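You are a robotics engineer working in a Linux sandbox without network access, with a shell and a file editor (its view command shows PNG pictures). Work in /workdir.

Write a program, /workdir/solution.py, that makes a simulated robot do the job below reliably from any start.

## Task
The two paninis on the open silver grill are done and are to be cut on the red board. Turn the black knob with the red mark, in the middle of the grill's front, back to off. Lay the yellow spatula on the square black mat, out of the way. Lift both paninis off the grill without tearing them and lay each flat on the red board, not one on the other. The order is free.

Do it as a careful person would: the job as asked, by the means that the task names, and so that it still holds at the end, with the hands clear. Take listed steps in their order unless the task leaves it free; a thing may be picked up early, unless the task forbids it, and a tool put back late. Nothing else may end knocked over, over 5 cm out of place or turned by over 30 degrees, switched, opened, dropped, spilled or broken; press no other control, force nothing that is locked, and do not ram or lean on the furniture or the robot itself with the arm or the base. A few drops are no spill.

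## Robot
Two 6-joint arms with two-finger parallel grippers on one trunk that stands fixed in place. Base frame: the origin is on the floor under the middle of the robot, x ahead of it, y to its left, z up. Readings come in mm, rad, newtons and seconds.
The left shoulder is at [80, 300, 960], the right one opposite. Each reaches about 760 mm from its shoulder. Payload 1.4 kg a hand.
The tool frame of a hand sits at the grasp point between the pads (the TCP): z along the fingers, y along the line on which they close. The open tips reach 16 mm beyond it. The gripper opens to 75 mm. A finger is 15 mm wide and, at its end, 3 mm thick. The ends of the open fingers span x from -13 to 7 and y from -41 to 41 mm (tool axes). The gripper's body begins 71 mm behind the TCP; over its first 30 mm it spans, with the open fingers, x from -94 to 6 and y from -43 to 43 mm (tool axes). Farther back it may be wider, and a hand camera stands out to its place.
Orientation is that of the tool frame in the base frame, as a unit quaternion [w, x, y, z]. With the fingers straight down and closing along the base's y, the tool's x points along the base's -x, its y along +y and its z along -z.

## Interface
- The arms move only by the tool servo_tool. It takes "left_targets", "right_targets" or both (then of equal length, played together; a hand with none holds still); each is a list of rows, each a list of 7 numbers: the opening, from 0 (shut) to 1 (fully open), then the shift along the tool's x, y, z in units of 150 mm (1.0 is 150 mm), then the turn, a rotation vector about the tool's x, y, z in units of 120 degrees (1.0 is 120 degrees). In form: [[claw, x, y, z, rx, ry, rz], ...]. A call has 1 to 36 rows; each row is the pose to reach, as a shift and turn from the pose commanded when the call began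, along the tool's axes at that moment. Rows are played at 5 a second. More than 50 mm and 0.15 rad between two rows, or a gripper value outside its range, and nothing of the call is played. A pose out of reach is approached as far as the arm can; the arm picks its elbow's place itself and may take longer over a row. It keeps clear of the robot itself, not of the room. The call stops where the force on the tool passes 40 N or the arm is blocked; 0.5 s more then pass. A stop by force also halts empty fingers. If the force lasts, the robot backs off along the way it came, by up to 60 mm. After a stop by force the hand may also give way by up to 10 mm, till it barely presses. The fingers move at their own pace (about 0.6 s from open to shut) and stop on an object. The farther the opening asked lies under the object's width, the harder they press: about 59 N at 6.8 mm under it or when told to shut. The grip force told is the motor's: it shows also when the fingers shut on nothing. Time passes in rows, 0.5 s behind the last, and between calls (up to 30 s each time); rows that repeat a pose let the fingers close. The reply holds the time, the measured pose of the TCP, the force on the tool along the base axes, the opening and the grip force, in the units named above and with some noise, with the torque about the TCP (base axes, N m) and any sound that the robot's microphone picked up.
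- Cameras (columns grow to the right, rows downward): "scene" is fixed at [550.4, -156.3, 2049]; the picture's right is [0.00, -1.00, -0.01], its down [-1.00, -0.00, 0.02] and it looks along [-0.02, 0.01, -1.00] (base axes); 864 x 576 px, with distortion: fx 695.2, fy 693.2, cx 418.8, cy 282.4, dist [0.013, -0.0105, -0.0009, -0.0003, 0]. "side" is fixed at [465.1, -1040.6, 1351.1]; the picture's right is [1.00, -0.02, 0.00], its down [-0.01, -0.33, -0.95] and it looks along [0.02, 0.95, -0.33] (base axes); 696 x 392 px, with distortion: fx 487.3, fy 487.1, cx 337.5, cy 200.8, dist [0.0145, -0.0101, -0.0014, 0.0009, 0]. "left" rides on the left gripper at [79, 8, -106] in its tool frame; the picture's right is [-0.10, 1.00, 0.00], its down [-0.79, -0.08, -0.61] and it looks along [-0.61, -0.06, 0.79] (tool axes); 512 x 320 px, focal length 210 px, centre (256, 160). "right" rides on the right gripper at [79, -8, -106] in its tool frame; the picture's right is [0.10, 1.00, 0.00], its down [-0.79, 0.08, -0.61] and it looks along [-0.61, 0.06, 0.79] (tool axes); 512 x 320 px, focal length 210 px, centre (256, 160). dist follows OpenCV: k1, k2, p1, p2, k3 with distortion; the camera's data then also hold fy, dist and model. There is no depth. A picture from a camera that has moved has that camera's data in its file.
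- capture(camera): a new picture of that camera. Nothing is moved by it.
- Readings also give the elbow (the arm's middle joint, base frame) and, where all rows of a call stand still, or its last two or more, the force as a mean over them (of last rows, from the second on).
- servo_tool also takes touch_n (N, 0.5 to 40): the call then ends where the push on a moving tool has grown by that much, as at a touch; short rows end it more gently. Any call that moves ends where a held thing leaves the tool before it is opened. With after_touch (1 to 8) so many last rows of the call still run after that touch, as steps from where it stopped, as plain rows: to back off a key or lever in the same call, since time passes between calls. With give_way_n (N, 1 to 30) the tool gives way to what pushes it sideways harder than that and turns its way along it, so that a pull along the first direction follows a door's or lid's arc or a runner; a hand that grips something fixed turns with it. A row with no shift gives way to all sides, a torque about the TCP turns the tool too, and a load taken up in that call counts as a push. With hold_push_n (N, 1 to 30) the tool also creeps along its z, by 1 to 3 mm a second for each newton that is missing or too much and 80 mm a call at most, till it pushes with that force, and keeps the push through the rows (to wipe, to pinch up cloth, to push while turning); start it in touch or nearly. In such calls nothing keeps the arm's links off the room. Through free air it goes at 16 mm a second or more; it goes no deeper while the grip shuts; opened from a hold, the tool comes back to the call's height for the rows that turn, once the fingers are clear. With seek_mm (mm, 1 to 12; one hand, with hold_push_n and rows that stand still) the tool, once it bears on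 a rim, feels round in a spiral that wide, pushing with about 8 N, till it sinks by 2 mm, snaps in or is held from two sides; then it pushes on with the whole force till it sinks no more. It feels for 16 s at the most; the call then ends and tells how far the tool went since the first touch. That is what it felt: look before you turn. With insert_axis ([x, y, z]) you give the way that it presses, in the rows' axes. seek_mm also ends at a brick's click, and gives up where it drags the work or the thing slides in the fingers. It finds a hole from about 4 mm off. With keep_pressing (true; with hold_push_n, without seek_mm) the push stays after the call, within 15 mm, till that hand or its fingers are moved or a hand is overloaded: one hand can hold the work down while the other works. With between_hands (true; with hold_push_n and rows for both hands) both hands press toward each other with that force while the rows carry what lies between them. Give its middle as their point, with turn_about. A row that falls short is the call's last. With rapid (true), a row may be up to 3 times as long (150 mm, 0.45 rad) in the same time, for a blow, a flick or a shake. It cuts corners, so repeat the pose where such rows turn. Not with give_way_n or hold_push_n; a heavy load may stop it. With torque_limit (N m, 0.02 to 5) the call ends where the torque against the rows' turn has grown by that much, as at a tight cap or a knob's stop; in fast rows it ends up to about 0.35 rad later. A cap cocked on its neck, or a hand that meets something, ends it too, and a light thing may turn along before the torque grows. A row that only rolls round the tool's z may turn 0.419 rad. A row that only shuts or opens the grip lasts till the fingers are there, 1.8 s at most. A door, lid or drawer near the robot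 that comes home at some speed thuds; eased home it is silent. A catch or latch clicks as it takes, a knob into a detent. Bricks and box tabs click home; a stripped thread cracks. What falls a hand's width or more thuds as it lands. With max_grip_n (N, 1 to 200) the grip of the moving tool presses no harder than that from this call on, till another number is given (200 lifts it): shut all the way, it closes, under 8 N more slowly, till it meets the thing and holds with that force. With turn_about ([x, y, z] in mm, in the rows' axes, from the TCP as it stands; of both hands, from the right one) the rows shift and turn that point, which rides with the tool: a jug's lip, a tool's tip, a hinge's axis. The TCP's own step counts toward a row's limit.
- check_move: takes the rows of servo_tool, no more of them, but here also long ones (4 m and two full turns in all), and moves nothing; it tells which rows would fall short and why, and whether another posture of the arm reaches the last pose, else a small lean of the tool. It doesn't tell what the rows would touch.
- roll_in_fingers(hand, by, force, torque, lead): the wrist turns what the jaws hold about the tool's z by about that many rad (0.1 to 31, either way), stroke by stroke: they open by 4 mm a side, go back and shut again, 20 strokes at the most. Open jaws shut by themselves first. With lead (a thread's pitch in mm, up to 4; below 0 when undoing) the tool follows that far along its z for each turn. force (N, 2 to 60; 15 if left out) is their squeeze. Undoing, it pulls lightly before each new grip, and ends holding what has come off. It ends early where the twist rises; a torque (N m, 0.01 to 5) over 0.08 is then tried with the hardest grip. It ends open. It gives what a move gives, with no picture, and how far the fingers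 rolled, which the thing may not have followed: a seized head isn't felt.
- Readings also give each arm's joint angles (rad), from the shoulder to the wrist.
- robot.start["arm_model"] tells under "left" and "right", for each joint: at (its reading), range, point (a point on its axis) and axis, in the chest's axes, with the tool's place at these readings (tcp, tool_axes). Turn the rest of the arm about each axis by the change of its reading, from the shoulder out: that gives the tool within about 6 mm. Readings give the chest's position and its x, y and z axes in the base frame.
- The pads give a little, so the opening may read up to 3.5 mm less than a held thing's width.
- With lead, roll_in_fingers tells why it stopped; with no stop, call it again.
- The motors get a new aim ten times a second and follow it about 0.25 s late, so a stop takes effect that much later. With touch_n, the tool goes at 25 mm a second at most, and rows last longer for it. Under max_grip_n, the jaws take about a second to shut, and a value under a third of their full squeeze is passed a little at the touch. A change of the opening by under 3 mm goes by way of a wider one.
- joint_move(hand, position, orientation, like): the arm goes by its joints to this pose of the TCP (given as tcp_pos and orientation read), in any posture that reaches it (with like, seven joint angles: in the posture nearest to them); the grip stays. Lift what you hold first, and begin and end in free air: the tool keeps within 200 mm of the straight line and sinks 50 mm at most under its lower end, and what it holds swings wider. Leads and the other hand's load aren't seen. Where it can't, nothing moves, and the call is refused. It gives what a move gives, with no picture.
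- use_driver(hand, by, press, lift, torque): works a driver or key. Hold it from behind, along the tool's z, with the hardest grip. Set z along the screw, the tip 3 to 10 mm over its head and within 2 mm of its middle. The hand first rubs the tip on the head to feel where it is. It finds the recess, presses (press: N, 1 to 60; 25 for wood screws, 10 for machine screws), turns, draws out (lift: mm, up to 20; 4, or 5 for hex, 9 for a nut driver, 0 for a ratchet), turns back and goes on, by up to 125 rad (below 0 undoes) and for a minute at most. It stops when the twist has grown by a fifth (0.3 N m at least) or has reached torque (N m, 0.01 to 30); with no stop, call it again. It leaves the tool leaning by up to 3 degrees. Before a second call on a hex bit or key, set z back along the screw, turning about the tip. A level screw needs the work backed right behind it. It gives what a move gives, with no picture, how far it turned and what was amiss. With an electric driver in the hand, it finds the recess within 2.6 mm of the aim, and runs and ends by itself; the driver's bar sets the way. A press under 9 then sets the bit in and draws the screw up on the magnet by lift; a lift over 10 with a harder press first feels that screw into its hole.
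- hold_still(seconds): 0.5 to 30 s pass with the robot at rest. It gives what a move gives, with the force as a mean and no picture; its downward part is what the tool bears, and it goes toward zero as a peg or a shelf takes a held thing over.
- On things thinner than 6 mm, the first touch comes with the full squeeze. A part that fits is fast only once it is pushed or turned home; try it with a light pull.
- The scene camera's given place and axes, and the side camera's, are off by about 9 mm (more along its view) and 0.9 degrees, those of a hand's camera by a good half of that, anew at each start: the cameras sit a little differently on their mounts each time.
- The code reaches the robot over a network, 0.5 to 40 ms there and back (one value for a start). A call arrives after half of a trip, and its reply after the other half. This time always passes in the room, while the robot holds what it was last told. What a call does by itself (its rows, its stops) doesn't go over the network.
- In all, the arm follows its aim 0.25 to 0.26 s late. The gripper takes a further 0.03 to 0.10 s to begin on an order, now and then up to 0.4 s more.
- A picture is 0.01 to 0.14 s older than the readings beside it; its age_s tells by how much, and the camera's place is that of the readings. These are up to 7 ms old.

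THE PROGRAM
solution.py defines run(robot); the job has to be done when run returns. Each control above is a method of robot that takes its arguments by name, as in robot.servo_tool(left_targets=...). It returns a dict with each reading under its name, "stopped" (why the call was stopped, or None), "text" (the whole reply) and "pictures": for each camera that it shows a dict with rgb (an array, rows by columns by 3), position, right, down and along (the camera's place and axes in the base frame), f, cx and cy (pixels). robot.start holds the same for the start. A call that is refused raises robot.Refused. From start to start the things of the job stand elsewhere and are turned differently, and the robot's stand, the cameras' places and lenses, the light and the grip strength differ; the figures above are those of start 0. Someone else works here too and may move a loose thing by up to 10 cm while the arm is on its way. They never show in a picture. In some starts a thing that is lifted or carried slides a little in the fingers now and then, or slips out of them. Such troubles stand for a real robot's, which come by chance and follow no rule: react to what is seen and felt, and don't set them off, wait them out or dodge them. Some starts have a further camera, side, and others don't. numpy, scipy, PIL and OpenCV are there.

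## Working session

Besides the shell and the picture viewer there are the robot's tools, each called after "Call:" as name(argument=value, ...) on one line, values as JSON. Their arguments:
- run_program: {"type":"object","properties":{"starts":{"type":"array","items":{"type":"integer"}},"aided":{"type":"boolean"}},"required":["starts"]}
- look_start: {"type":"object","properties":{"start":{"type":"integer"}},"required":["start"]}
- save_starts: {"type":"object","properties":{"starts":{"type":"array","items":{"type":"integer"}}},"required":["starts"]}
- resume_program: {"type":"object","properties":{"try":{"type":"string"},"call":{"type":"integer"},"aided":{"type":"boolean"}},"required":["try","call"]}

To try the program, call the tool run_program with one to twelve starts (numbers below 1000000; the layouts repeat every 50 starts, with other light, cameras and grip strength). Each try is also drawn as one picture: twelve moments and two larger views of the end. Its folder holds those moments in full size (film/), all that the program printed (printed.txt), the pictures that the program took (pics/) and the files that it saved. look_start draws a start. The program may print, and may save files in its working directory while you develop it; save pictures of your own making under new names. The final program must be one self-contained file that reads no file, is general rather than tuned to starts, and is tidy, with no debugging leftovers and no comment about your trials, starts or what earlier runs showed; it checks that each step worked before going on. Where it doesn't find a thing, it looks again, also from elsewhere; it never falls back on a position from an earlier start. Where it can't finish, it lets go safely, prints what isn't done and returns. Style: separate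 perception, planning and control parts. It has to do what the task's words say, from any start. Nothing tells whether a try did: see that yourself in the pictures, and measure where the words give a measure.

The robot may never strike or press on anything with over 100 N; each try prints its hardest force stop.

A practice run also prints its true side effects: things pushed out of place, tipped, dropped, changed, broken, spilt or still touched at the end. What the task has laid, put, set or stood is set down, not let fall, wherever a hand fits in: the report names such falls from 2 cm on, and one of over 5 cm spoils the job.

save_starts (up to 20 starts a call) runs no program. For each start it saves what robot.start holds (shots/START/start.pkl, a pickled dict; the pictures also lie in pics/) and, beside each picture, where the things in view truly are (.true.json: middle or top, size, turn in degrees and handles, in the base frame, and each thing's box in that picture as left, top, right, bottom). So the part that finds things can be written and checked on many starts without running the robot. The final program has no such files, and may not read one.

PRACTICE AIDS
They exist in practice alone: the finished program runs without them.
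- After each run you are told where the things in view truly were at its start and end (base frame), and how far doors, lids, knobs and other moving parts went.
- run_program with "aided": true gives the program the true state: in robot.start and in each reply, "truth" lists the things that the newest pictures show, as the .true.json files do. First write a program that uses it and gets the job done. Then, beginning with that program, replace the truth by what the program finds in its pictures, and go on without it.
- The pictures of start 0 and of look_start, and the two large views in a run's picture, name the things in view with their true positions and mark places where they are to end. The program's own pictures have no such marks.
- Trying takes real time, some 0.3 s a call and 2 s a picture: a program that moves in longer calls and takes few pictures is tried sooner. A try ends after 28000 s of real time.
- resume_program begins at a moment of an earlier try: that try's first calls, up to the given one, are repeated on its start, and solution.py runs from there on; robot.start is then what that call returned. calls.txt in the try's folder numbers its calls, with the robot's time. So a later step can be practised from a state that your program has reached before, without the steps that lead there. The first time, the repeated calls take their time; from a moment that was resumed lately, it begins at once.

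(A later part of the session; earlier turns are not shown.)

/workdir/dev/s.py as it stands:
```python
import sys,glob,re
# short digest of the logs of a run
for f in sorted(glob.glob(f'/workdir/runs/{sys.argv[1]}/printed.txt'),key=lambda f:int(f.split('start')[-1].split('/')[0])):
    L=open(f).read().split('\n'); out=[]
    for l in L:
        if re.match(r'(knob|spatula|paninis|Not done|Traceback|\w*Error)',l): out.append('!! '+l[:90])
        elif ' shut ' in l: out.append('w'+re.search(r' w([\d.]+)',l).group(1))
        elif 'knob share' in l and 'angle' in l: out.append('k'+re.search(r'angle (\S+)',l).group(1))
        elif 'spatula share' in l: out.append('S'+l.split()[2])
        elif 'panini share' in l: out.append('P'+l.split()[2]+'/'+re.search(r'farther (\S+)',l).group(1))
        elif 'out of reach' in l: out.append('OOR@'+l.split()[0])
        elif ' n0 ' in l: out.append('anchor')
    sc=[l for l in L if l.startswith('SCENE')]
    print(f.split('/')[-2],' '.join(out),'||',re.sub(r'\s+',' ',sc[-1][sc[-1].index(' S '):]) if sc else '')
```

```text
truly, at the end (base frame, mm): function dial middle [512.0, -518.0, 957.0], turned to -0.4 degrees (shut 0.0, open 80.0); high heat spatula middle [478.0, 200.0, 932.0], turned -54.0 degrees; table mat top [492.0, 215.0, 916.0], turned 171.0 degrees; panini middle [616.0, -170.0, 941.0]; board top [550.0, -180.0, 921.0], turned 0.0 degrees; panini middle [480.0, -229.0, 941.0]; heat dial middle [512.0, -590.0, 956.0], turned to 216.0 degrees (shut 0.0, open 216.0); dinner plate middle [550.0, 600.0, 922.0], turned -90.0 degrees; panini grill middle [650.0, -520.0, 974.0], turned -90.0 degrees; table mat middle [492.0, 215.0, 913.0], turned 171.0 degrees; left cabinet drawer middle [542.0, 555.0, 778.0], slid to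 0.0 (shut 0.0, open 475.0); top right drawer unit drawer middle [542.0, -590.0, 778.0], slid to 0.0 (shut 0.0, open 475.0); plastic board middle [550.0, -180.0, 915.0], turned 0.0 degrees
truly, parts that move: function dial turns from 0 (shut) to 80 (open) degrees: 80.5 at the start, -2.2 to 80.5 on the way, -0.4 at the end; heat dial turns from 0 (shut) to 216 (open) degrees: 216 at the start, 216 to 216 on the way, 216 at the end; top right drawer unit drawer slides from 0 (shut) to 475 (open) mm: 0 at the start, 0 to 0 on the way, 0 at the end; left cabinet drawer slides from 0 (shut) to 475 (open) mm: 0 at the start, 0 to 0 on the way, 0 at the end; second right drawer unit drawer slides from 0 (shut) to 475 (open) mm: 0 at the start, 0 to 0 on the way, 0 at the end; upper grill plate turns from 0 (shut) to 21 (open) degrees: 2.6 at the start, 2.1 to 2.6 on the way, 2.1 at the end; grill lid turns from 0 (shut) to 90 (open) degrees: 90 at the start, 90 to 90 on the way, 90 at the end; middle cabinet drawer slides from 0 (shut) to 475 (open) mm: 0 at the start, 0 to 0 on the way, 0 at the end
                                                                                                                                                                                                                                                                                                                                                                                                                                                                                                                                                                                                                                                                                                                                                                                                                                                                                                                                                                                                                                                                                                                                                                                                                                                                                                                                    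                                                                                                                                                                                                                                                                                                                                                                                                                                                                                                                                                                                                                                                                                                                                                                                                                                                                                                                                                                                                                                                                                                                                                                                                                                                             END

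start 17: the program ran to its end; ended at 165 s after 115 calls; force stops 0; side effects: none; picture: runs/011_start17/film.png
truly, at the start (base frame, mm): function dial middle [512.0, -518.0, 957.0], turned to 80.5 degrees (shut 0.0, open 80.0); high heat spatula middle [550.0, -181.0, 936.0], turned -90.0 degrees; table mat top [571.0, 171.0, 916.0], turned -28.0 degrees; panini middle [620.0, -457.0, 1024.0]; board top [550.0, -180.0, 921.0], turned 0.0 degrees; panini middle [616.0, -590.0, 1024.0]; heat dial middle [512.0, -590.0, 956.0], turned to 216.0 degrees (shut 0.0, open 216.0); table mat middle [571.0, 171.0, 913.0], turned -28.0 degrees; dinner plate middle [550.0, 600.0, 922.0], turned -90.0 degrees; top right drawer unit drawer middle [542.0, -590.0, 778.0], slid to 0.0 (shut 0.0, open 475.0); panini grill middle [650.0, -520.0, 974.0], turned -90.0 degrees; left cabinet drawer middle [542.0, 555.0, 778.0], slid to 0.0 (shut 0.0, open 475.0); plastic board middle [550.0, -180.0, 915.0], turned 0.0 degrees
truly, at the end (base frame, mm): function dial middle [512.0, -518.0, 957.0], turned to -0.2 degrees (shut 0.0, open 80.0); high heat spatula middle [574.0, 158.0, 932.0], turned -71.0 degrees; table mat top [571.0, 171.0, 916.0], turned -28.0 degrees; panini middle [621.0, -169.0, 941.0]; board top [550.0, -180.0, 921.0], turned 0.0 degrees; panini middle [475.0, -214.0, 941.0]; heat dial middle [512.0, -590.0, 956.0], turned to 216.0 degrees (shut 0.0, open 216.0); dinner plate middle [550.0, 600.0, 922.0], turned -90.0 degrees; panini grill middle [650.0, -520.0, 974.0], turned -90.0 degrees; top right drawer unit drawer middle [542.0, -590.0, 778.0], slid to 0.0 (shut 0.0, open 475.0); drip drawer middle [660.0, -632.0, 929.0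], slid to 0.0 (shut 0.0, open 95.0)
truly, parts that move: function dial turns from 0 (shut) to 80 (open) degrees: 80.5 at the start, -0.2 to 80.5 on the way, -0.2 at the end; heat dial turns from 0 (shut) to 216 (open) degrees: 216 at the start, 216 to 216 on the way, 216 at the end; top right drawer unit drawer slides from 0 (shut) to 475 (open) mm: 0 at the start, 0 to 0 on the way, 0 at the end; left cabinet drawer slides from 0 (shut) to 475 (open) mm: 0 at the start, 0 to 0 on the way, 0 at the end; drip drawer slides from 0 (shut) to 95 (open) mm: 0 at the start, 0 to 0 on the way, 0 at the end; second right drawer unit drawer slides from 0 (shut) to 475 (open) mm: 0 at the start, 0 to 0 on the way, 0 at the end; upper grill plate turns from 0 (shut) to 21 (open) degrees: 2.6 at the start, 2.1 to 2.6 on the way, 2.1 at the end; grill lid turns from 0 (shut) to 90 (open) degrees: 90 at the start, 90 to 90 on the way, 90 at the end
                                                                                                                                                                                                                                                                                                                                                                                                                                                                                                                                                                                                                                                                                                                                                                                                                                                                                                                                                                                                                                                                                                                                                                                                                                                                                                                                                                                                                                                                                                       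                                                                                                                                                                                                                                                                                                                                                                                                                                                                                                                                                                                                                                                                                                                                                                                                                                                                                                                                                                                                                                                                                          END

start 18: the program ran to its end; ended at 137 s after 94 calls; force stops 0; side effects: none; picture: runs/011_start18/film.png
truly, at the start (base frame, mm): function dial middle [512.0, -518.0, 957.0], turned to 80.5 degrees (shut 0.0, open 80.0); high heat spatula middle [550.0, -181.0, 936.0], turned -90.0 degrees; table mat top [483.0, 235.0, 916.0], turned 25.0 degrees; panini middle [620.0, -457.0, 1024.0]; board top [550.0, -180.0, 921.0], turned 0.0 degrees; panini middle [616.0, -590.0, 1024.0]; table mat middle [483.0, 235.0, 913.0], turned 25.0 degrees; heat dial middle [512.0, -590.0, 956.0], turned to 216.0 degrees (shut 0.0, open 216.0); dinner plate middle [550.0, 600.0, 922.0], turned -90.0 degrees; top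 right drawer unit drawer middle [542.0, -590.0, 778.0], slid to 0.0 (shut 0.0, open 475.0); panini grill middle [650.0, -520.0, 974.0], turned -90.0 degrees; left cabinet drawer middle [542.0, 555.0, 778.0], slid to 0.0 (shut 0.0, open 475.0); plastic board middle [550.0, -180.0, 915.0], turned 0.0 degrees
truly, at the end (base frame, mm): function dial middle [512.0, -518.0, 957.0], turned to 0.1 degrees (shut 0.0, open 80.0); high heat spatula middle [499.0, 230.0, 932.0], turned -18.0 degrees; table mat top [483.0, 235.0, 916.0], turned 25.0 degrees; panini middle [618.0, -156.0, 941.0]; board top [550.0, -180.0, 921.0], turned 0.0 degrees; panini middle [496.0, -202.0, 941.0]; heat dial middle [512.0, -590.0, 956.0], turned to 216.0 degrees (shut 0.0, open 216.0); dinner plate middle [550.0, 600.0, 922.0], turned -90.0 degrees; table mat middle [483.0, 235.0, 913.0], turned 25.0 degrees; panini grill middle [650.0, -520.0, 974.0], turned -90.0 degrees; left cabinet drawer middle [542.0, 555.0, 778.0], slid to 0.0 (shut 0.0, open 475.0); top right drawer unit drawer middle [542.0, -590.0, 778.0], slid to 0.0 (shut 0.0, open 475.0)
truly, parts that move: function dial turns from 0 (shut) to 80 (open) degrees: 80.5 at the start, 0.1 to 80.5 on the way, 0.1 at the end; heat dial turns from 0 (shut) to 216 (open) degrees: 216 at the start, 216 to 216 on the way, 216 at the end; top right drawer unit drawer slides from 0 (shut) to 475 (open) mm: 0 at the start, 0 to 0 on the way, 0 at the end; left cabinet drawer slides from 0 (shut) to 475 (open) mm: 0 at the start, 0 to 0 on the way, 0 at the end; second right drawer unit drawer slides from 0 (shut) to 475 (open) mm: 0 at the start, 0 to 0 on the way, 0 at the end; upper grill plate turns from 0 (shut) to 21 (open) degrees: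 2.6 at the start, 2 to 2.6 on the way, 2 at the end; grill lid turns from 0 (shut) to 90 (open) degrees: 90 at the start, 90 to 90 on the way, 90 at the end; middle cabinet drawer slides from 0 (shut) to 475 (open) mm: 0 at the start, 0 to 0 on the way, 0 at the end
                                                                                                                                                                                                                                                                                                                                                                                                                                                                                                                                                                                                                                                                                                                                                                                                                                                                                                                                                                                                                                                                                                                                                                                                                                                                                                                                                                                                                                                                                                                                                                                                                                                                                                                                                                                                                                                                                                                                                                                                                                                                                                                                                                                                                    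                                                                                                                                                                                                                                                                                                                                                                             END

start 19: the program ran to its end; ended at 186 s after 150 calls; force stops 36, the hardest at 40 N; side effects: none; picture: runs/011_start19/film.png
truly, at the start (base frame, mm): function dial middle [512.0, -518.0, 957.0], turned to 80.5 degrees (shut 0.0, open 80.0); high heat spatula middle [550.0, -181.0, 936.0], turned -90.0 degrees; table mat top [539.0, 194.0, 916.0], turned 3.0 degrees; panini middle [620.0, -457.0, 1024.0]; board top [550.0, -180.0, 921.0], turned 0.0 degrees; panini middle [616.0, -590.0, 1024.0]; table mat middle [539.0, 194.0, 913.0], turned 3.0 degrees; heat dial middle [512.0, -590.0, 956.0], turned to 216.0 degrees (shut 0.0, open 216.0); dinner plate middle [550.0, 600.0, 922.0], turned -90.0 degrees; panini grill middle [650.0, -520.0, 974.0], turned -90.0 degrees; top right drawer unit drawer middle [542.0, -590.0, 778.0], slid to 0.0 (shut 0.0, open 475.0); plastic board middle [550.0, -180.0, 915.0], turned 0.0 degrees; left cabinet drawer middle [542.0, 555.0, 778.0], slid to 0.0 (shut 0.0, open 475.0)
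truly, at the end (base frame, mm): function dial middle [512.0, -518.0, 957.0], turned to -0.5 degrees (shut 0.0, open 80.0); high heat spatula middle [593.0, -104.0, 933.0], turned -86.0 degrees; table mat top [539.0, 194.0, 916.0], turned 3.0 degrees; panini middle [479.0, -201.0, 941.0]; board top [550.0, -180.0, 921.0], turned 0.0 degrees; panini middle [487.0, -120.0, 955.0]; heat dial middle [512.0, -590.0, 956.0], turned to 216.0 degrees (shut 0.0, open 216.0); dinner plate middle [550.0, 600.0, 922.0], turned -90.0 degrees; panini grill middle [650.0, -520.0, 974.0], turned -90.0 degrees; left cabinet drawer middle [542.0, 555.0, 778.0], slid to 0.0 (shut 0.0, open 475.0); top right drawer unit drawer middle [542.0, -590.0, 778.0], slid to 0.0 (shut 0.0, open 475.0); table mat middle [539.0, 194.0, 913.0], turned 3.0 degrees; plastic board middle [550.0, -180.0, 915.0], turned 0.0 degrees
truly, parts that move: function dial turns from 0 (shut) to 80 (open) degrees: 80.5 at the start, -2.1 to 80.5 on the way, -0.5 at the end; heat dial turns from 0 (shut) to 216 (open) degrees: 216 at the start, 216 to 216 on the way, 216 at the end; top right drawer unit drawer slides from 0 (shut) to 475 (open) mm: 0 at the start, 0 to 0 on the way, 0 at the end; left cabinet drawer slides from 0 (shut) to 475 (open) mm: 0 at the start, 0 to 0 on the way, 0 at the end; second right drawer unit drawer slides from 0 (shut) to 475 (open) mm: 0 at the start, 0 to 0 on the way, 0 at the end; upper grill plate turns from 0 (shut) to 21 (open) degrees: 2.6 at the start, 2.1 to 2.6 on the way, 2.1 at the end; grill lid turns from 0 (shut) to 90 (open) degrees: 90 at the start, 90 to 90 on the way, 90 at the end; middle cabinet drawer slides from 0 (shut) to 475 (open) mm: 0 at the start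, 0 to 0 on the way, 0 at the end
                                                                                                                                                                                                                                                                                                                                                                                                                                                                                                                                                                                                                                                                                                                                                                                                                                                                                                                                                                                                                                                                                                                                                                                                                                                                                                                                                                                                                                                                                                                                                                                                                                                                                                                                                                                                                                                                                                                                                                                                                                                                                                                                                                                                                                                                                                                                                                                                                                                              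                                                                                                                                   END

start 20: the program ran to its end; ended at 155 s after 108 calls; force stops 1, the hardest at 40 N; side effects: none; picture: runs/011_start20/film.png
truly, at the start (base frame, mm): function dial middle [512.0, -518.0, 957.0], turned to 80.5 degrees (shut 0.0, open 80.0); high heat spatula middle [550.0, -181.0, 936.0], turned -90.0 degrees; table mat top [447.0, 156.0, 916.0], turned -158.0 degrees; panini middle [620.0, -457.0, 1024.0]; board top [550.0, -180.0, 921.0], turned 0.0 degrees; panini middle [616.0, -590.0, 1024.0]; table mat middle [447.0, 156.0, 913.0], turned -158.0 degrees; heat dial middle [512.0, -590.0, 956.0], turned to 216.0 degrees (shut 0.0, open 216.0); dinner plate middle [550.0, 600.0, 922.0], turned -90.0 degrees; top right drawer unit drawer middle [542.0, -590.0, 778.0], slid to 0.0 (shut 0.0, open 475.0); panini grill middle [650.0, -520.0, 974.0], turned -90.0 degrees; left cabinet drawer middle [542.0, 555.0, 778.0], slid to 0.0 (shut 0.0, open 475.0); plastic board middle [550.0, -180.0, 915.0], turned 0.0 degrees
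truly, at the end (base frame, mm): function dial middle [512.0, -518.0, 957.0], turned to -0.2 degrees (shut 0.0, open 80.0); high heat spatula middle [436.0, 136.0, 932.0], turned -112.0 degrees; table mat top [447.0, 156.0, 916.0], turned -158.0 degrees; panini middle [633.0, -178.0, 941.0]; board top [551.0, -179.0, 921.0], turned 0.0 degrees; panini middle [501.0, -210.0, 941.0]; heat dial middle [512.0, -590.0, 956.0], turned to 216.0 degrees (shut 0.0, open 216.0); dinner plate middle [550.0, 600.0, 922.0], turned -90.0 degrees; panini grill middle [650.0, -520.0, 974.0], turned -90.0 degrees; top right drawer unit drawer middle [542.0, -590.0, 778.0], slid to 0.0 (shut 0.0, open 475.0); table mat middle [447.0, 156.0, 913.0], turned -158.0 degrees; drip drawer middle [660.0, -632.0, 929.0], slid to 0.0 (shut 0.0, open 95.0); plastic board middle [551.0, -179.0, 915.0], turned 0.0 degrees
truly, parts that move: function dial turns from 0 (shut) to 80 (open) degrees: 80.5 at the start, -0.8 to 80.5 on the way, -0.2 at the end; heat dial turns from 0 (shut) to 216 (open) degrees: 216 at the start, 216 to 216 on the way, 216 at the end; top right drawer unit drawer slides from 0 (shut) to 475 (open) mm: 0 at the start, 0 to 0 on the way, 0 at the end; left cabinet drawer slides from 0 (shut) to 475 (open) mm: 0 at the start, 0 to 0 on the way, 0 at the end; drip drawer slides from 0 (shut) to 95 (open) mm: 0 at the start, 0 to 0 on the way, 0 at the end; second right drawer unit drawer slides from 0 (shut) to 475 (open) mm: 0 at the start, 0 to 0 on the way, 0 at the end; upper grill plate turns from 0 (shut) to 21 (open) degrees: 2.6 at the start, 0.8 to 2.6 on the way, 0.8 at the end; grill lid turns from 0 (shut) to 90 (open) degrees: 90 at the start, 90 to 90 on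 the way, 90 at the end
                                                                                                                                                                                                                                                                                                                                                                                                                                                                                                                                                                                                                                                                                                                                                                                                                                                                                                                                                                                                                                                                                                                                                                                                                                                                                                                                                                                                                                                                                                                                                                                                                                                                                                                                                                                                                                                                                                                                                                                                                                                                                                                                                                                                                                                                                                                                                                                                                                                                        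                                                                                                                         END

start 21: the program ran to its end; ended at 182 s after 126 calls; force stops 0; side effects: none; picture: runs/011_start21/film.png
truly, at the start (base frame, mm): function dial middle [512.0, -518.0, 957.0], turned to 80.5 degrees (shut 0.0, open 80.0); high heat spatula middle [550.0, -181.0, 936.0], turned -90.0 degrees; table mat top [483.0, 165.0, 916.0], turned 84.0 degrees; panini middle [620.0, -457.0, 1024.0]; board top [550.0, -180.0, 921.0], turned 0.0 degrees; panini middle [616.0, -590.0, 1024.0]; table mat middle [483.0, 165.0, 913.0], turned 84.0 degrees; heat dial middle [512.0, -590.0, 956.0], turned to 216.0 degrees (shut 0.0, open 216.0); dinner plate middle [550.0, 600.0, 922.0], turned -90.0 degrees; top right drawer unit drawer middle [542.0, -590.0, 778.0], slid to 0.0 (shut 0.0, open 475.0); panini grill middle [650.0, -520.0, 974.0], turned -90.0 degrees; left cabinet drawer middle [542.0, 555.0, 778.0], slid to 0.0 (shut 0.0, open 475.0); plastic board middle [550.0, -180.0, 915.0], turned 0.0 degrees
truly, at the end (base frame, mm): function dial middle [512.0, -518.0, 957.0], turned to -0.9 degrees (shut 0.0, open 80.0); high heat spatula middle [494.0, 148.0, 932.0], turned -52.0 degrees; table mat top [483.0, 165.0, 916.0], turned 84.0 degrees; panini middle [629.0, -175.0, 941.0]; board top [550.0, -180.0, 921.0], turned 0.0 degrees; panini middle [476.0, -216.0, 941.0]; heat dial middle [512.0, -590.0, 956.0], turned to 216.0 degrees (shut 0.0, open 216.0); dinner plate middle [550.0, 600.0, 922.0], turned -90.0 degrees; panini grill middle [650.0, -520.0, 974.0], turned -90.0 degrees; left cabinet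 drawer middle [542.0, 555.0, 778.0], slid to 0.0 (shut 0.0, open 475.0); top right drawer unit drawer middle [542.0, -590.0, 778.0], slid to 0.0 (shut 0.0, open 475.0); table mat middle [483.0, 165.0, 913.0], turned 84.0 degrees; plastic board middle [550.0, -180.0, 915.0], turned 0.0 degrees
truly, parts that move: function dial turns from 0 (shut) to 80 (open) degrees: 80.5 at the start, -1.3 to 80.5 on the way, -0.9 at the end; heat dial turns from 0 (shut) to 216 (open) degrees: 216 at the start, 216 to 216 on the way, 216 at the end; top right drawer unit drawer slides from 0 (shut) to 475 (open) mm: 0 at the start, 0 to 0 on the way, 0 at the end; left cabinet drawer slides from 0 (shut) to 475 (open) mm: 0 at the start, 0 to 0 on the way, 0 at the end; second right drawer unit drawer slides from 0 (shut) to 475 (open) mm: 0 at the start, 0 to 0 on the way, 0 at the end; upper grill plate turns from 0 (shut) to 21 (open) degrees: 2.6 at the start, 2 to 2.6 on the way, 2 at the end; grill lid turns from 0 (shut) to 90 (open) degrees: 90 at the start, 90 to 90 on the way, 90 at the end; middle cabinet drawer slides from 0 (shut) to 475 (open) mm: 0 at the start, 0 to 0 on the way, 0 at the end
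                                                                                                                                                                                                                                                                                                                                                                                                                                                                                                                                                                                                                                                                                                                                                                                                                                                                                                                                                                                                                                                                                                                                                                                                                                                                                                                                                                                                                                                                                                                                                                                                                                                                                                                                                                                                                                                                                                                                                                                                                                                                                                                                                                                                                                                                                                                                                                                                                                                                                                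                                                                                                 END

start 22: the program ran to its end; ended at 134 s after 93 calls; force stops 0; side effects: none; picture: runs/011_start22/film.png
truly, at the start (base frame, mm): function dial middle [512.0, -518.0, 957.0], turned to 80.5 degrees (shut 0.0, open 80.0); high heat spatula middle [550.0, -181.0, 936.0], turned -90.0 degrees; table mat top [564.0, 146.0, 916.0], turned 173.0 degrees; panini middle [620.0, -457.0, 1024.0]; board top [550.0, -180.0, 921.0], turned 0.0 degrees; panini middle [616.0, -590.0, 1024.0]; heat dial middle [512.0, -590.0, 956.0], turned to 216.0 degrees (shut 0.0, open 216.0); table mat middle [564.0, 146.0, 913.0], turned 173.0 degrees; dinner plate middle [550.0, 600.0, 922.0], turned -90.0 degrees; top right drawer unit drawer middle [542.0, -590.0, 778.0], slid to 0.0 (shut 0.0, open 475.0); panini grill middle [650.0, -520.0, 974.0], turned -90.0 degrees; left cabinet drawer middle [542.0, 555.0, 778.0], slid to 0.0 (shut 0.0, open 475.0); plastic board middle [550.0, -180.0, 915.0], turned 0.0 degrees
truly, at the end (base frame, mm): function dial middle [512.0, -518.0, 957.0], turned to 0.1 degrees (shut 0.0, open 80.0); high heat spatula middle [576.0, 119.0, 932.0], turned -50.0 degrees; table mat top [564.0, 146.0, 916.0], turned 173.0 degrees; panini middle [621.0, -176.0, 941.0]; board top [550.0, -180.0, 921.0], turned 0.0 degrees; panini middle [483.0, -222.0, 941.0]; heat dial middle [512.0, -590.0, 956.0], turned to 216.0 degrees (shut 0.0, open 216.0); panini grill middle [650.0, -520.0, 974.0], turned -90.0 degrees; top right drawer unit drawer middle [542.0, -590.0, 778.0], slid to 0.0 (shut 0.0, open 475.0); plastic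 board middle [550.0, -180.0, 915.0], turned 0.0 degrees
truly, parts that move: function dial turns from 0 (shut) to 80 (open) degrees: 80.5 at the start, 0.1 to 80.5 on the way, 0.1 at the end; heat dial turns from 0 (shut) to 216 (open) degrees: 216 at the start, 216 to 216 on the way, 216 at the end; top right drawer unit drawer slides from 0 (shut) to 475 (open) mm: 0 at the start, 0 to 0 on the way, 0 at the end; left cabinet drawer slides from 0 (shut) to 475 (open) mm: 0 at the start, 0 to 0 on the way, 0 at the end; second right drawer unit drawer slides from 0 (shut) to 475 (open) mm: 0 at the start, 0 to 0 on the way, 0 at the end; upper grill plate turns from 0 (shut) to 21 (open) degrees: 2.6 at the start, 2 to 2.6 on the way, 2 at the end; grill lid turns from 0 (shut) to 90 (open) degrees: 90 at the start, 90 to 90 on the way, 90 at the end; middle cabinet drawer slides from 0 (shut) to 475 (open) mm: 0 at the start, 0 to 0 on the way, 0 at the end
                                                                                                                                                                                                                                                                                                                                                                                                                                                                                                                                                                                                                                                                                                                                                                                                                                                                                                                                                                                                                                                                                                                                                                                                                                                                                                                                                                                                                                                                              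                                                                                                                                                                                                                                                                                                                                                                                                                                                                                                                                                                                                                                                                                                                                                                                                                                                                                                                                                                                                                                                                                                                   END

start 23: the program ran to its end; ended at 158 s after 110 calls; force stops 0; side effects: none; picture: runs/011_start23/film.png
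truly, at the start (base frame, mm): function dial middle [512.0, -518.0, 957.0], turned to 80.5 degrees (shut 0.0, open 80.0); high heat spatula middle [550.0, -181.0, 936.0], turned -90.0 degrees; table mat top [574.0, 172.0, 916.0], turned -65.0 degrees; panini middle [620.0, -457.0, 1024.0]; board top [550.0, -180.0, 921.0], turned 0.0 degrees; panini middle [616.0, -590.0, 1024.0]; heat dial middle [512.0, -590.0, 956.0], turned to 216.0 degrees (shut 0.0, open 216.0); table mat middle [574.0, 172.0, 913.0], turned -65.0 degrees; dinner plate middle [550.0, 600.0, 922.0], turned -90.0 degrees; top right drawer unit drawer middle [542.0, -590.0, 778.0], slid to 0.0 (shut 0.0, open 475.0); panini grill middle [650.0, -520.0, 974.0], turned -90.0 degrees; left cabinet drawer middle [542.0, 555.0, 778.0], slid to 0.0 (shut 0.0, open 475.0); plastic board middle [550.0, -180.0, 915.0], turned 0.0 degrees
truly, at the end (base frame, mm): function dial middle [512.0, -518.0, 957.0], turned to -0.2 degrees (shut 0.0, open 80.0); high heat spatula middle [580.0, 151.0, 932.0], turned -26.0 degrees; table mat top [574.0, 172.0, 916.0], turned -65.0 degrees; panini middle [607.0, -175.0, 941.0]; board top [550.0, -180.0, 921.0], turned 0.0 degrees; panini middle [471.0, -222.0, 941.0]; heat dial middle [512.0, -590.0, 956.0], turned to 216.0 degrees (shut 0.0, open 216.0); dinner plate middle [550.0, 600.0, 922.0], turned -90.0 degrees; panini grill middle [650.0, -520.0, 974.0], turned -90.0 degrees; top right drawer unit drawer middle [542.0, -590.0, 778.0], slid to 0.0 (shut 0.0, open 475.0); plastic board middle [550.0, -180.0, 915.0], turned 0.0 degrees
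truly, parts that move: function dial turns from 0 (shut) to 80 (open) degrees: 80.5 at the start, -0.3 to 80.5 on the way, -0.2 at the end; heat dial turns from 0 (shut) to 216 (open) degrees: 216 at the start, 216 to 216 on the way, 216 at the end; top right drawer unit drawer slides from 0 (shut) to 475 (open) mm: 0 at the start, 0 to 0 on the way, 0 at the end; left cabinet drawer slides from 0 (shut) to 475 (open) mm: 0 at the start, 0 to 0 on the way, 0 at the end; second right drawer unit drawer slides from 0 (shut) to 475 (open) mm: 0 at the start, 0 to 0 on the way, 0 at the end; upper grill plate turns from 0 (shut) to 21 (open) degrees: 2.6 at the start, 2.1 to 2.6 on the way, 2.1 at the end; grill lid turns from 0 (shut) to 90 (open) degrees: 90 at the start, 90 to 90 on the way, 90 at the end; middle cabinet drawer slides from 0 (shut) to 475 (open) mm: 0 at the start, 0 to 0 on the way, 0 at the end
                                                                                                                                                                                                                                                                                                                                                                                                                                                                                                                                                                                                                                                                                                                                                                                                                                                                                                                                                                                                                                                                                                                                                                                                                                                                                                                                                                                                                                                                                                                                 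                                                                                                                                                                                                                                                                                                                                                                                                                                                                                                                                                                                                                                                                                                                                                                                                                                                                                                                                                                                                                                                                END

start 24: the program ran to its end; ended at 132 s after 91 calls; force stops 0; side effects: none; picture: runs/011_start24/film.png
truly, at the start (base frame, mm): function dial middle [512.0, -518.0, 957.0], turned to 80.5 degrees (shut 0.0, open 80.0); high heat spatula middle [550.0, -181.0, 936.0], turned -90.0 degrees; table mat top [482.0, 249.0, 916.0], turned 12.0 degrees; panini middle [620.0, -457.0, 1024.0]; board top [550.0, -180.0, 921.0], turned 0.0 degrees; panini middle [616.0, -590.0, 1024.0]; table mat middle [482.0, 249.0, 913.0], turned 12.0 degrees; heat dial middle [512.0, -590.0, 956.0], turned to 216.0 degrees (shut 0.0, open 216.0); dinner plate middle [550.0, 600.0, 922.0], turned -90.0 degrees; top right drawer unit drawer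 middle [542.0, -590.0, 778.0], slid to 0.0 (shut 0.0, open 475.0); panini grill middle [650.0, -520.0, 974.0], turned -90.0 degrees; left cabinet drawer middle [542.0, 555.0, 778.0], slid to 0.0 (shut 0.0, open 475.0); plastic board middle [550.0, -180.0, 915.0], turned 0.0 degrees
truly, at the end (base frame, mm): function dial middle [512.0, -518.0, 957.0], turned to -0.3 degrees (shut 0.0, open 80.0); high heat spatula middle [484.0, 250.0, 932.0], turned -30.0 degrees; table mat top [482.0, 249.0, 916.0], turned 12.0 degrees; panini middle [621.0, -156.0, 941.0]; board top [550.0, -180.0, 921.0], turned 0.0 degrees; panini middle [507.0, -231.0, 941.0]; heat dial middle [512.0, -590.0, 956.0], turned to 216.0 degrees (shut 0.0, open 216.0); dinner plate middle [550.0, 600.0, 922.0], turned -90.0 degrees; table mat middle [482.0, 249.0, 913.0], turned 12.0 degrees; panini grill middle [650.0, -520.0, 974.0], turned -90.0 degrees; top right drawer unit drawer middle [542.0, -590.0, 778.0], slid to 0.0 (shut 0.0, open 475.0); drip drawer middle [660.0, -632.0, 929.0], slid to 0.0 (shut 0.0, open 95.0)
truly, parts that move: function dial turns from 0 (shut) to 80 (open) degrees: 80.5 at the start, -0.5 to 80.5 on the way, -0.3 at the end; heat dial turns from 0 (shut) to 216 (open) degrees: 216 at the start, 216 to 216 on the way, 216 at the end; top right drawer unit drawer slides from 0 (shut) to 475 (open) mm: 0 at the start, 0 to 0 on the way, 0 at the end; left cabinet drawer slides from 0 (shut) to 475 (open) mm: 0 at the start, 0 to 0 on the way, 0 at the end; drip drawer slides from 0 (shut) to 95 (open) mm: 0 at the start, 0 to 0 on the way, 0 at the end; second right drawer unit drawer slides from 0 (shut) to 475 (open) mm: 0 at the start, 0 to 0 on the way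, 0 at the end; upper grill plate turns from 0 (shut) to 21 (open) degrees: 2.6 at the start, 1.4 to 2.6 on the way, 1.4 at the end; grill lid turns from 0 (shut) to 90 (open) degrees: 90 at the start, 90 to 90 on the way, 90 at the end
                                                                                                                                                                                                                                                                                                                                                                                                                                                                                                                                                                                                                                                                                                                                                                                                                                                                                                                                                                                                                                                                                                                                                                                                                                                                                                                                                                                                                                                                                                                                                                                                                                                                                                                                                                                                                                                                                                                                                                                                                                                                                                                                                                                                                                                   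                                                                                                                                                                                                                                                                                                                                              END

start 25: the program ran to its end; ended at 131 s after 94 calls; force stops 0; side effects: none; picture: runs/011_start25/film.png
truly, at the start (base frame, mm): function dial middle [512.0, -568.0, 957.0], turned to 80.5 degrees (shut 0.0, open 80.0); high heat spatula middle [550.0, -231.0, 936.0], turned -90.0 degrees; table mat top [423.0, 130.0, 916.0], turned -86.0 degrees; panini middle [620.0, -507.0, 1024.0]; board top [550.0, -230.0, 921.0], turned 0.0 degrees; panini middle [616.0, -640.0, 1024.0]; dinner plate middle [550.0, 550.0, 922.0], turned -90.0 degrees; heat dial middle [512.0, -640.0, 956.0], turned to 216.0 degrees (shut 0.0, open 216.0); table mat middle [423.0, 130.0, 913.0], turned -86.0 degrees; left cabinet drawer middle [542.0, 505.0, 778.0], slid to 0.0 (shut 0.0, open 475.0)
truly, at the end (base frame, mm): function dial middle [512.0, -568.0, 957.0], turned to -0.7 degrees (shut 0.0, open 80.0); high heat spatula middle [427.0, 125.0, 932.0], turned -43.0 degrees; table mat top [423.0, 130.0, 916.0], turned -86.0 degrees; panini middle [621.0, -216.0, 941.0]; board top [550.0, -230.0, 921.0], turned 0.0 degrees; panini middle [488.0, -274.0, 941.0]; heat dial middle [512.0, -640.0, 956.0], turned to 216.0 degrees (shut 0.0, open 216.0); dinner plate middle [550.0, 550.0, 922.0], turned -90.0 degrees; left cabinet drawer middle [542.0, 505.0, 778.0], slid to 0.0 (shut 0.0, open 475.0); panini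 grill middle [650.0, -570.0, 974.0], turned -90.0 degrees; plastic board middle [550.0, -230.0, 915.0], turned 0.0 degrees; top right drawer unit drawer middle [542.0, -640.0, 778.0], slid to 0.0 (shut 0.0, open 475.0); table mat middle [423.0, 130.0, 913.0], turned -86.0 degrees
truly, parts that move: function dial turns from 0 (shut) to 80 (open) degrees: 80.5 at the start, -0.8 to 80.5 on the way, -0.7 at the end; heat dial turns from 0 (shut) to 216 (open) degrees: 216 at the start, 216 to 216 on the way, 216 at the end; left cabinet drawer slides from 0 (shut) to 475 (open) mm: 0 at the start, 0 to 0 on the way, 0 at the end; top right drawer unit drawer slides from 0 (shut) to 475 (open) mm: 0 at the start, 0 to 0 on the way, 0 at the end; second right drawer unit drawer slides from 0 (shut) to 475 (open) mm: 0 at the start, 0 to 0 on the way, 0 at the end; upper grill plate turns from 0 (shut) to 21 (open) degrees: 2.6 at the start, 2.1 to 2.6 on the way, 2.1 at the end; grill lid turns from 0 (shut) to 90 (open) degrees: 90 at the start, 90 to 90 on the way, 90 at the end; middle cabinet drawer slides from 0 (shut) to 475 (open) mm: 0 at the start, 0 to 0 on the way, 0 at the end
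                                                                                                                                                                                                                                                                                                                                                                                                                                                                                                                                                                                                                                                                                                                                                                                                                                                                                                                                                                                                                                                                                                                                                                                                                                                                                                                                                                                                                                                                                                                                                                                                                                                                                                                                                                                                                                                                                                                                                                                                                                                                                                                                                                                                                                                                                                                                                                                                                                                                                                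                                                                                                 END
```

```bash
cd /workdir; python3 dev/s.py '011_*' | cut -c1-900
```

```text
011_start14 k82.0 k81.0 w8.1 k-3.0 S0.95 w18.0 S0.90 w19.3 P0.86/-5.6 w46.9 !! paninis: stopped in row 12 (right hand): the held thing left the tool; the commanded pose  anchor P0.78/-6.9 w60.3 P0.85/-4.4 w59.2 ||  S [551 233 916]165 14 [('[ 618 -166 921]-23', 46), ('[ 488 -224 921]-41', 30)]
011_start15 k84.0 k82.0 w8.4 k-2.0 S0.96 w17.2 S0.99 w18.6 P0.93/-9.5 w44.0 w51.9 !! paninis: the right arm finds no free way P0.89/-13.0 w50.0 P0.73/-8.8 w60.8 ||  S [540 270 916]-158 20 [('[ 611 -140 921]-30', 56), ('[ 471 -181 921]-63', 17)]
011_start16 k82.0 k82.0 w8.4 k-3.0 S1.00 w18.9 S1.00 w18.9 P0.91/0.3 w47.1 !! paninis: stopped in row 13 (right hand): the held thing left the tool; the commanded pose  anchor P0.82/0.2 w58.6 P0.92/-5.8 w58.6 ||  S [465 194 916]126 11 [('[ 607 -173 921]-21', 51), ('[ 471 -233 921]-44', 23)]
011_start17 k83.0 k81.0 w8.3 k-2.0 S0.99 w18.2 S0.92 w18.9 P0.85/-3.5 w45.6 w54.6 !! paninis: the right arm finds no free way P0.81/-1.9 w60.3 P0.81/-9.1 w59.6 ||  S [576 156 916]109 23 [('[ 621 -172 921]-26', 52), ('[ 474 -215 921]-43', 38)]
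011_start18 k85.0 k81.0 w7.4 k-2.0 S0.98 w17.3 S0.92 w18.1 P0.82/3.3 w58.2 P0.78/-4.2 w59.4 ||  S [496 230 916]162 21 [('[ 619 -153 921]-29', 35), ('[ 495 -197 921]-41', 33)]
011_start19 k84.0 k84.0 w8.9 k-2.0 S0.92 w17.8 !! spatula: the right hand fell short of its aim OOR@44.2 OOR@46.2 OOR@47.5 OOR@48.8 OOR@49.9 OOR@51.8 OOR@52.8 OOR@53.8 !! spatula: no hand can take it to the mat OOR@55.8 OOR@56.8 OOR@58.1 OOR@59.1 OOR@61.0 OOR@62.0 OOR@63.1 !! spatula: no hand can take it to the mat OOR@65.0 OOR@66.1 OOR@67.0 OOR@68.5 OOR@70.3 OOR@70.9 OOR@72.4 OOR@73.5 !! spatula: no hand can take it to the mat OOR@75.4 OOR@76.5 OOR@77.9 OOR@79.0 OOR@81.2 OOR@82.2 OOR@83.3 !! spatula: no hand can take it to the mat OOR@85.1 OOR@86.4 OOR@87.4 OOR@89.2 OOR@91.3 OOR@92.7 OOR@94.1 !! spatula: no hand can take it to the mat OOR@95.9 OOR@96.7 OOR@97.5 anchor !! spatula: no hand can take it to the mat !! spatula: no hand can take it to the mat P0.88/4.4 w50.0 !! paninis: stopped in row 12 (right hand): the held thing left the tool; the commanded pose  anchor P0.90/-12.6 w58.5 P
011_start20 k84.0 k82.0 w8.6 k-3.0 S1.00 w17.5 S1.00 w18.8 P0.84/3.0 w52.1 P0.90/-3.1 !! paninis: stopped in row 4 (right hand): the force on the tool passed its limit at 40 N (th anchor P0.89/-2.0 w56.4 ||  S [432 130 916]67 17 [('[ 633 -179 921]-31', 32), ('[ 500 -211 921]-39', 33)]
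011_start21 k84.0 k83.0 w8.4 k-3.0 S0.99 w17.6 !! spatula: stopped in row 10 (right hand): the held thing left the tool; the commanded pose  anchor S0.96 w17.2 S1.00 w18.8 !! spatula: stopped in row 11 (left hand): the held thing left the tool; the commanded pose i anchor S0.99 w18.4 P0.90/-8.6 w51.8 P0.90/-11.3 w59.8 ||  S [493 147 916]128 21 [('[ 630 -178 921]-21', 46), ('[ 474 -218 921]-45', 35)]
011_start22 k83.0 k81.0 w8.1 k-3.0 S0.97 w17.6 S1.00 w18.6 P0.81/-11.2 w56.6 P0.94/-11.6 w59.5 ||  S [585 111 916]129 12 [('[ 626 -185 921]-32', 50), ('[ 486 -227 921]-45', 30)]
011_start23 k81.0 k82.0 w8.4 k-3.0 S0.91 w18.0 S0.83 w0.9 w0.9 w0.9 !! spatula: the fingers missed its neck anchor S0.92 w18.6 P0.82/-7.6 w54.9 P0.77/-11.5 w60.1 ||  S [575 139 916]154 3 [('[ 605 -184 921]-33', 50), ('[ 467 -230 921]-45', 29)]
011_start24 k84.0 k81.0 w9.0 k-3.0 S0.99 w17.9 S0.97 w19.2 P0.81/-4.4 w56.3 P0.86/-4.5 w59.5 !! paninis: stopped in row 20 (right hand): the held thing left the tool; the commanded pose  anchor ||  S [484 255 916]151 17 [('[ 627 -149 921]-32', 42), ('[ 512 -224 921]-24', 31)]
011_start25 k83.0 k81.0 w8.0 k-3.0 S0.97 w18.2 S0.98 w19.0 P0.88/-17.7 w53.6 P0.86/-12.5 w58.1 ||  S [428 122 916]137 22 [('[ 620 -217 921]-25', 50), ('[ 488 -275 921]-45', 27)]
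```

```bash
cd /workdir; grep -n "" runs/011_start19/printed.txt | sed -n '28,60p' | cut -c1-330
```

```text
28:35.9 r move n3 p[ 550 -196  986] e[-0.4 -2.1  4. ] 0.3d F[ 1 -1  0] M[ 5  0 -4] w57.0 g0.1   
29:36.6 r settle n1 p[ 550 -194  980] e[ 0.2 -0.4 -2.7] 0.2d F[6 0 2] M[-1  0 -5] w48.1 g0.0   
30:38.4 r move n6 p[ 554 -187  948] e[-2.8 -2.6 -1.4] 0.9d F[10  0  5] M[ 2 19  6] w48.1 g0.1   
31:   pic c07_right
32:40.6 r shut n2 p[ 557 -184  949] e[-0.5  0.1 -0.4] 0.3d F[5 1 4] M[ 0 15 -5] w17.8 g31.3 S553,-181,936/-90.0/1  
33:42.5 r move n7 p[ 602 -174 1018] e[44.7 10.4 23.6] 12.7d F[-13  -2  -9] M[  37 -152    3] w17.8 g31.0 S585,-174,967/-90.0/8  
34:spatula: the right hand fell short of its aim
35:44.2 r move n7 p[ 616 -173  986] e[ 58.9  11.3 -31.9] 11.4d F[-3  0 -8] M[-1  1 -2] w17.8 g30.8 S602,-170,955/-89.0/11 stopped in row 6 (right hand): the force on the tool passed its limit at 40 N (the readings are from after the stop); the commanded pose is now the measured one right hand out of reach, approached as far as t
36:45.4 r open n1 p[ 611 -173  985] e[-4.5 -0.2 -1.4] 0.6d F[-26  -5 -15] M[  3 -16   1] w75.1 g0.1 S609,-170,937/-86.0/0  stops so far: 1, the hardest at 40 N
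37:46.2 r move n3 p[ 611 -175  974] e[  8.5   9.2 -63.2] 2.1d F[-3 -1 -4] M[ 3 -3  2] w75.1 g0.1  stopped in row 2 (right hand): the force on the tool passed its limit at 40 N (the readings are from after the stop); the commanded pose is now the measured one right hand out of reach, approached as far as the arm can: row 2 (row 2
38:47.5 r move n3 p[ 613 -175  972] e[ 13.5  10.5 -53.3] 0.2d F[-1 -1 -3] M[ 3 -2  1] w75.1 g0.2  stopped in row 3 (right hand): the force on the tool passed its limit at 40 N (the readings are from after the stop); the commanded pose is now the measured one right hand out of reach, approached as far as the arm can: row 2 (row 2
39:48.8 r move n3 p[ 614 -175  991] e[ 13.5  10.3 -31.8] 2.4d F[ 1  0 -1] M[ 1 -7  1] w75.1 g0.0  stopped in row 3 (right hand): the force on the tool passed its limit at 40 N (the readings are from after the stop); the commanded pose is now the measured one right hand out of reach, approached as far as the arm can: row 2 (row 2
40:49.9 r move n3 p[ 618 -174  989] e[ 16.6  11.4 -52.3] 0.5d F[5 2 0] M[-3 -4 -2] w75.1 g0.1  stopped in row 3 (right hand): the force on the tool passed its limit at 40 N (the readings are from after the stop); the commanded pose is now the measured one right hand out of reach, approached as far as the arm can: row 2 (row 2: t
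41:   pic c08_scene
42:51.8 r move n3 p[ 613 -176  981] e[  8.7   9.4 -58.9] 2.1d F[-1  0 -4] M[-2 -2  1] w75.1 g0.1  stopped in row 3 (right hand): the force on the tool passed its limit at 40 N (the readings are from after the stop); the commanded pose is now the measured one right hand out of reach, approached as far as the arm can: row 2 (row 2
43:52.8 r move n3 p[ 616 -175  978] e[ 15.1  11.  -53.8] 0.3d F[-1  0 -3] M[-1 -7 -3] w75.1 g0.0  stopped in row 3 (right hand): the force on the tool passed its limit at 40 N (the readings are from after the stop); the commanded pose is now the measured one right hand out of reach, approached as far as the arm can: row 2 (row 2
44:53.8 r move n3 p[ 617 -176  974] e[ 14.1   9.7 -54.8] 0.2d F[8 2 0] M[-1  7 -4] w75.1 g0.1  stopped in row 3 (right hand): the force on the tool passed its limit at 40 N (the readings are from after the stop); the commanded pose is now the measured one right hand out of reach, approached as far as the arm can: row 2 (row 2: t
45:SCENE G [ 635 -528 1004]-0 B [ 541 -186  921]-0 M [532 187 916]2 S [ 600 -176  921]93 -375 [('[ 614 -465 1004]-33', -199), ('[ 609 -596 1004]-54', -348)]
46:spatula: no hand can take it to the mat
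47:54.6 r open n1 p[ 615 -177  966] e[-2.5 -0.6 -7.5] 1.3d F[11  2  2] M[-2  6  0] w75.1 g0.0   stops so far: 8, the hardest at 40 N
48:55.8 r move n3 p[ 616 -177  981] e[ 11.5   9.7 -44.3] 0.5d F[-6 -1 -5] M[-3 -9 -3] w75.1 g0.1  stopped in row 3 (right hand): the force on the tool passed its limit at 40 N (the readings are from after the stop); the commanded pose is now the measured one right hand out of reach, approached as far as the arm can: row 2 (row 2
49:56.8 r move n3 p[ 619 -176  981] e[ 15.8  11.4 -50.6] 1.0d F[12  3  3] M[0 3 3] w75.1 g0.1  stopped in row 3 (right hand): the force on the tool passed its limit at 40 N (the readings are from after the stop); the commanded pose is now the measured one right hand out of reach, approached as far as the arm can: row 2 (row 2: t
50:58.1 r move n3 p[ 616 -179  982] e[  9.6   7.9 -49.5] 1.0d F[10  3  2] M[-2  4  1] w75.1 g0.0  stopped in row 3 (right hand): the force on the tool passed its limit at 40 N (the readings are from after the stop); the commanded pose is now the measured one right hand out of reach, approached as far as the arm can: row 2 (row 2
51:59.1 r move n3 p[ 617 -178  980] e[ 14.   10.8 -52.7] 0.2d F[7 2 1] M[ 3  4 -2] w75.1 g0.1  stopped in row 3 (right hand): the force on the tool passed its limit at 40 N (the readings are from after the stop); the commanded pose is now the measured one right hand out of reach, approached as far as the arm can: row 2 (row 2: t
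52:   pic c09_scene
53:61.0 r move n3 p[ 615 -179  980] e[ 11.3   9.8 -50.9] 0.4d F[-10  -2  -5] M[  1 -12  -1] w75.1 g0.1  stopped in row 3 (right hand): the force on the tool passed its limit at 40 N (the readings are from after the stop); the commanded pose is now the measured one right hand out of reach, approached as far as the arm can: row 2 
54:62.0 r move n3 p[ 616 -179  969] e[ 13.8  10.9 -62.3] 0.9d F[ 0  0 -2] M[ 0 -6 -5] w75.1 g0.0  stopped in row 2 (right hand): the force on the tool passed its limit at 40 N (the readings are from after the stop); the commanded pose is now the measured one right hand out of reach, approached as far as the arm can: row 2 (row 2
55:63.1 r move n3 p[ 619 -179  985] e[ 14.9  10.3 -34.8] 2.4d F[10  3  2] M[-2  2  1] w75.1 g0.0  stopped in row 3 (right hand): the force on the tool passed its limit at 40 N (the readings are from after the stop); the commanded pose is now the measured one right hand out of reach, approached as far as the arm can: row 2 (row 2
56:SCENE G [ 635 -527 1004]-0 B [ 541 -186  921]-0 M [532 187 916]2 S [ 600 -176  921]93 -375 [('[ 614 -465 1004]-33', -199), ('[ 609 -596 1004]-54', -348)]
57:spatula: no hand can take it to the mat
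58:64.0 r open n1 p[ 616 -179  990] e[-2.8 -0.4  4.7] 0.1d F[-1  0 -1] M[ 2 -8  4] w75.1 g0.1   stops so far: 15, the hardest at 40 N
59:65.0 r move n3 p[ 618 -179  982] e[ 11.8  10.4 -53.6] 0.7d F[5 2 2] M[-1  8 -3] w75.1 g0.2  stopped in row 3 (right hand): the force on the tool passed its limit at 40 N (the readings are from after the stop); the commanded pose is now the measured one right hand out of reach, approached as far as the arm can: row 2 (row 2: t
60:66.1 r move n3 p[ 614 -181  973] e[  9.8   8.7 -59.5] 1.7d F[-7 -2 -6] M[ 1 -6 -1] w75.1 g0.1  stopped in row 3 (right hand): the force on the tool passed its limit at 40 N (the readings are from after the stop); the commanded pose is now the measured one right hand out of reach, approached as far as the arm can: row 2 (row 2
```

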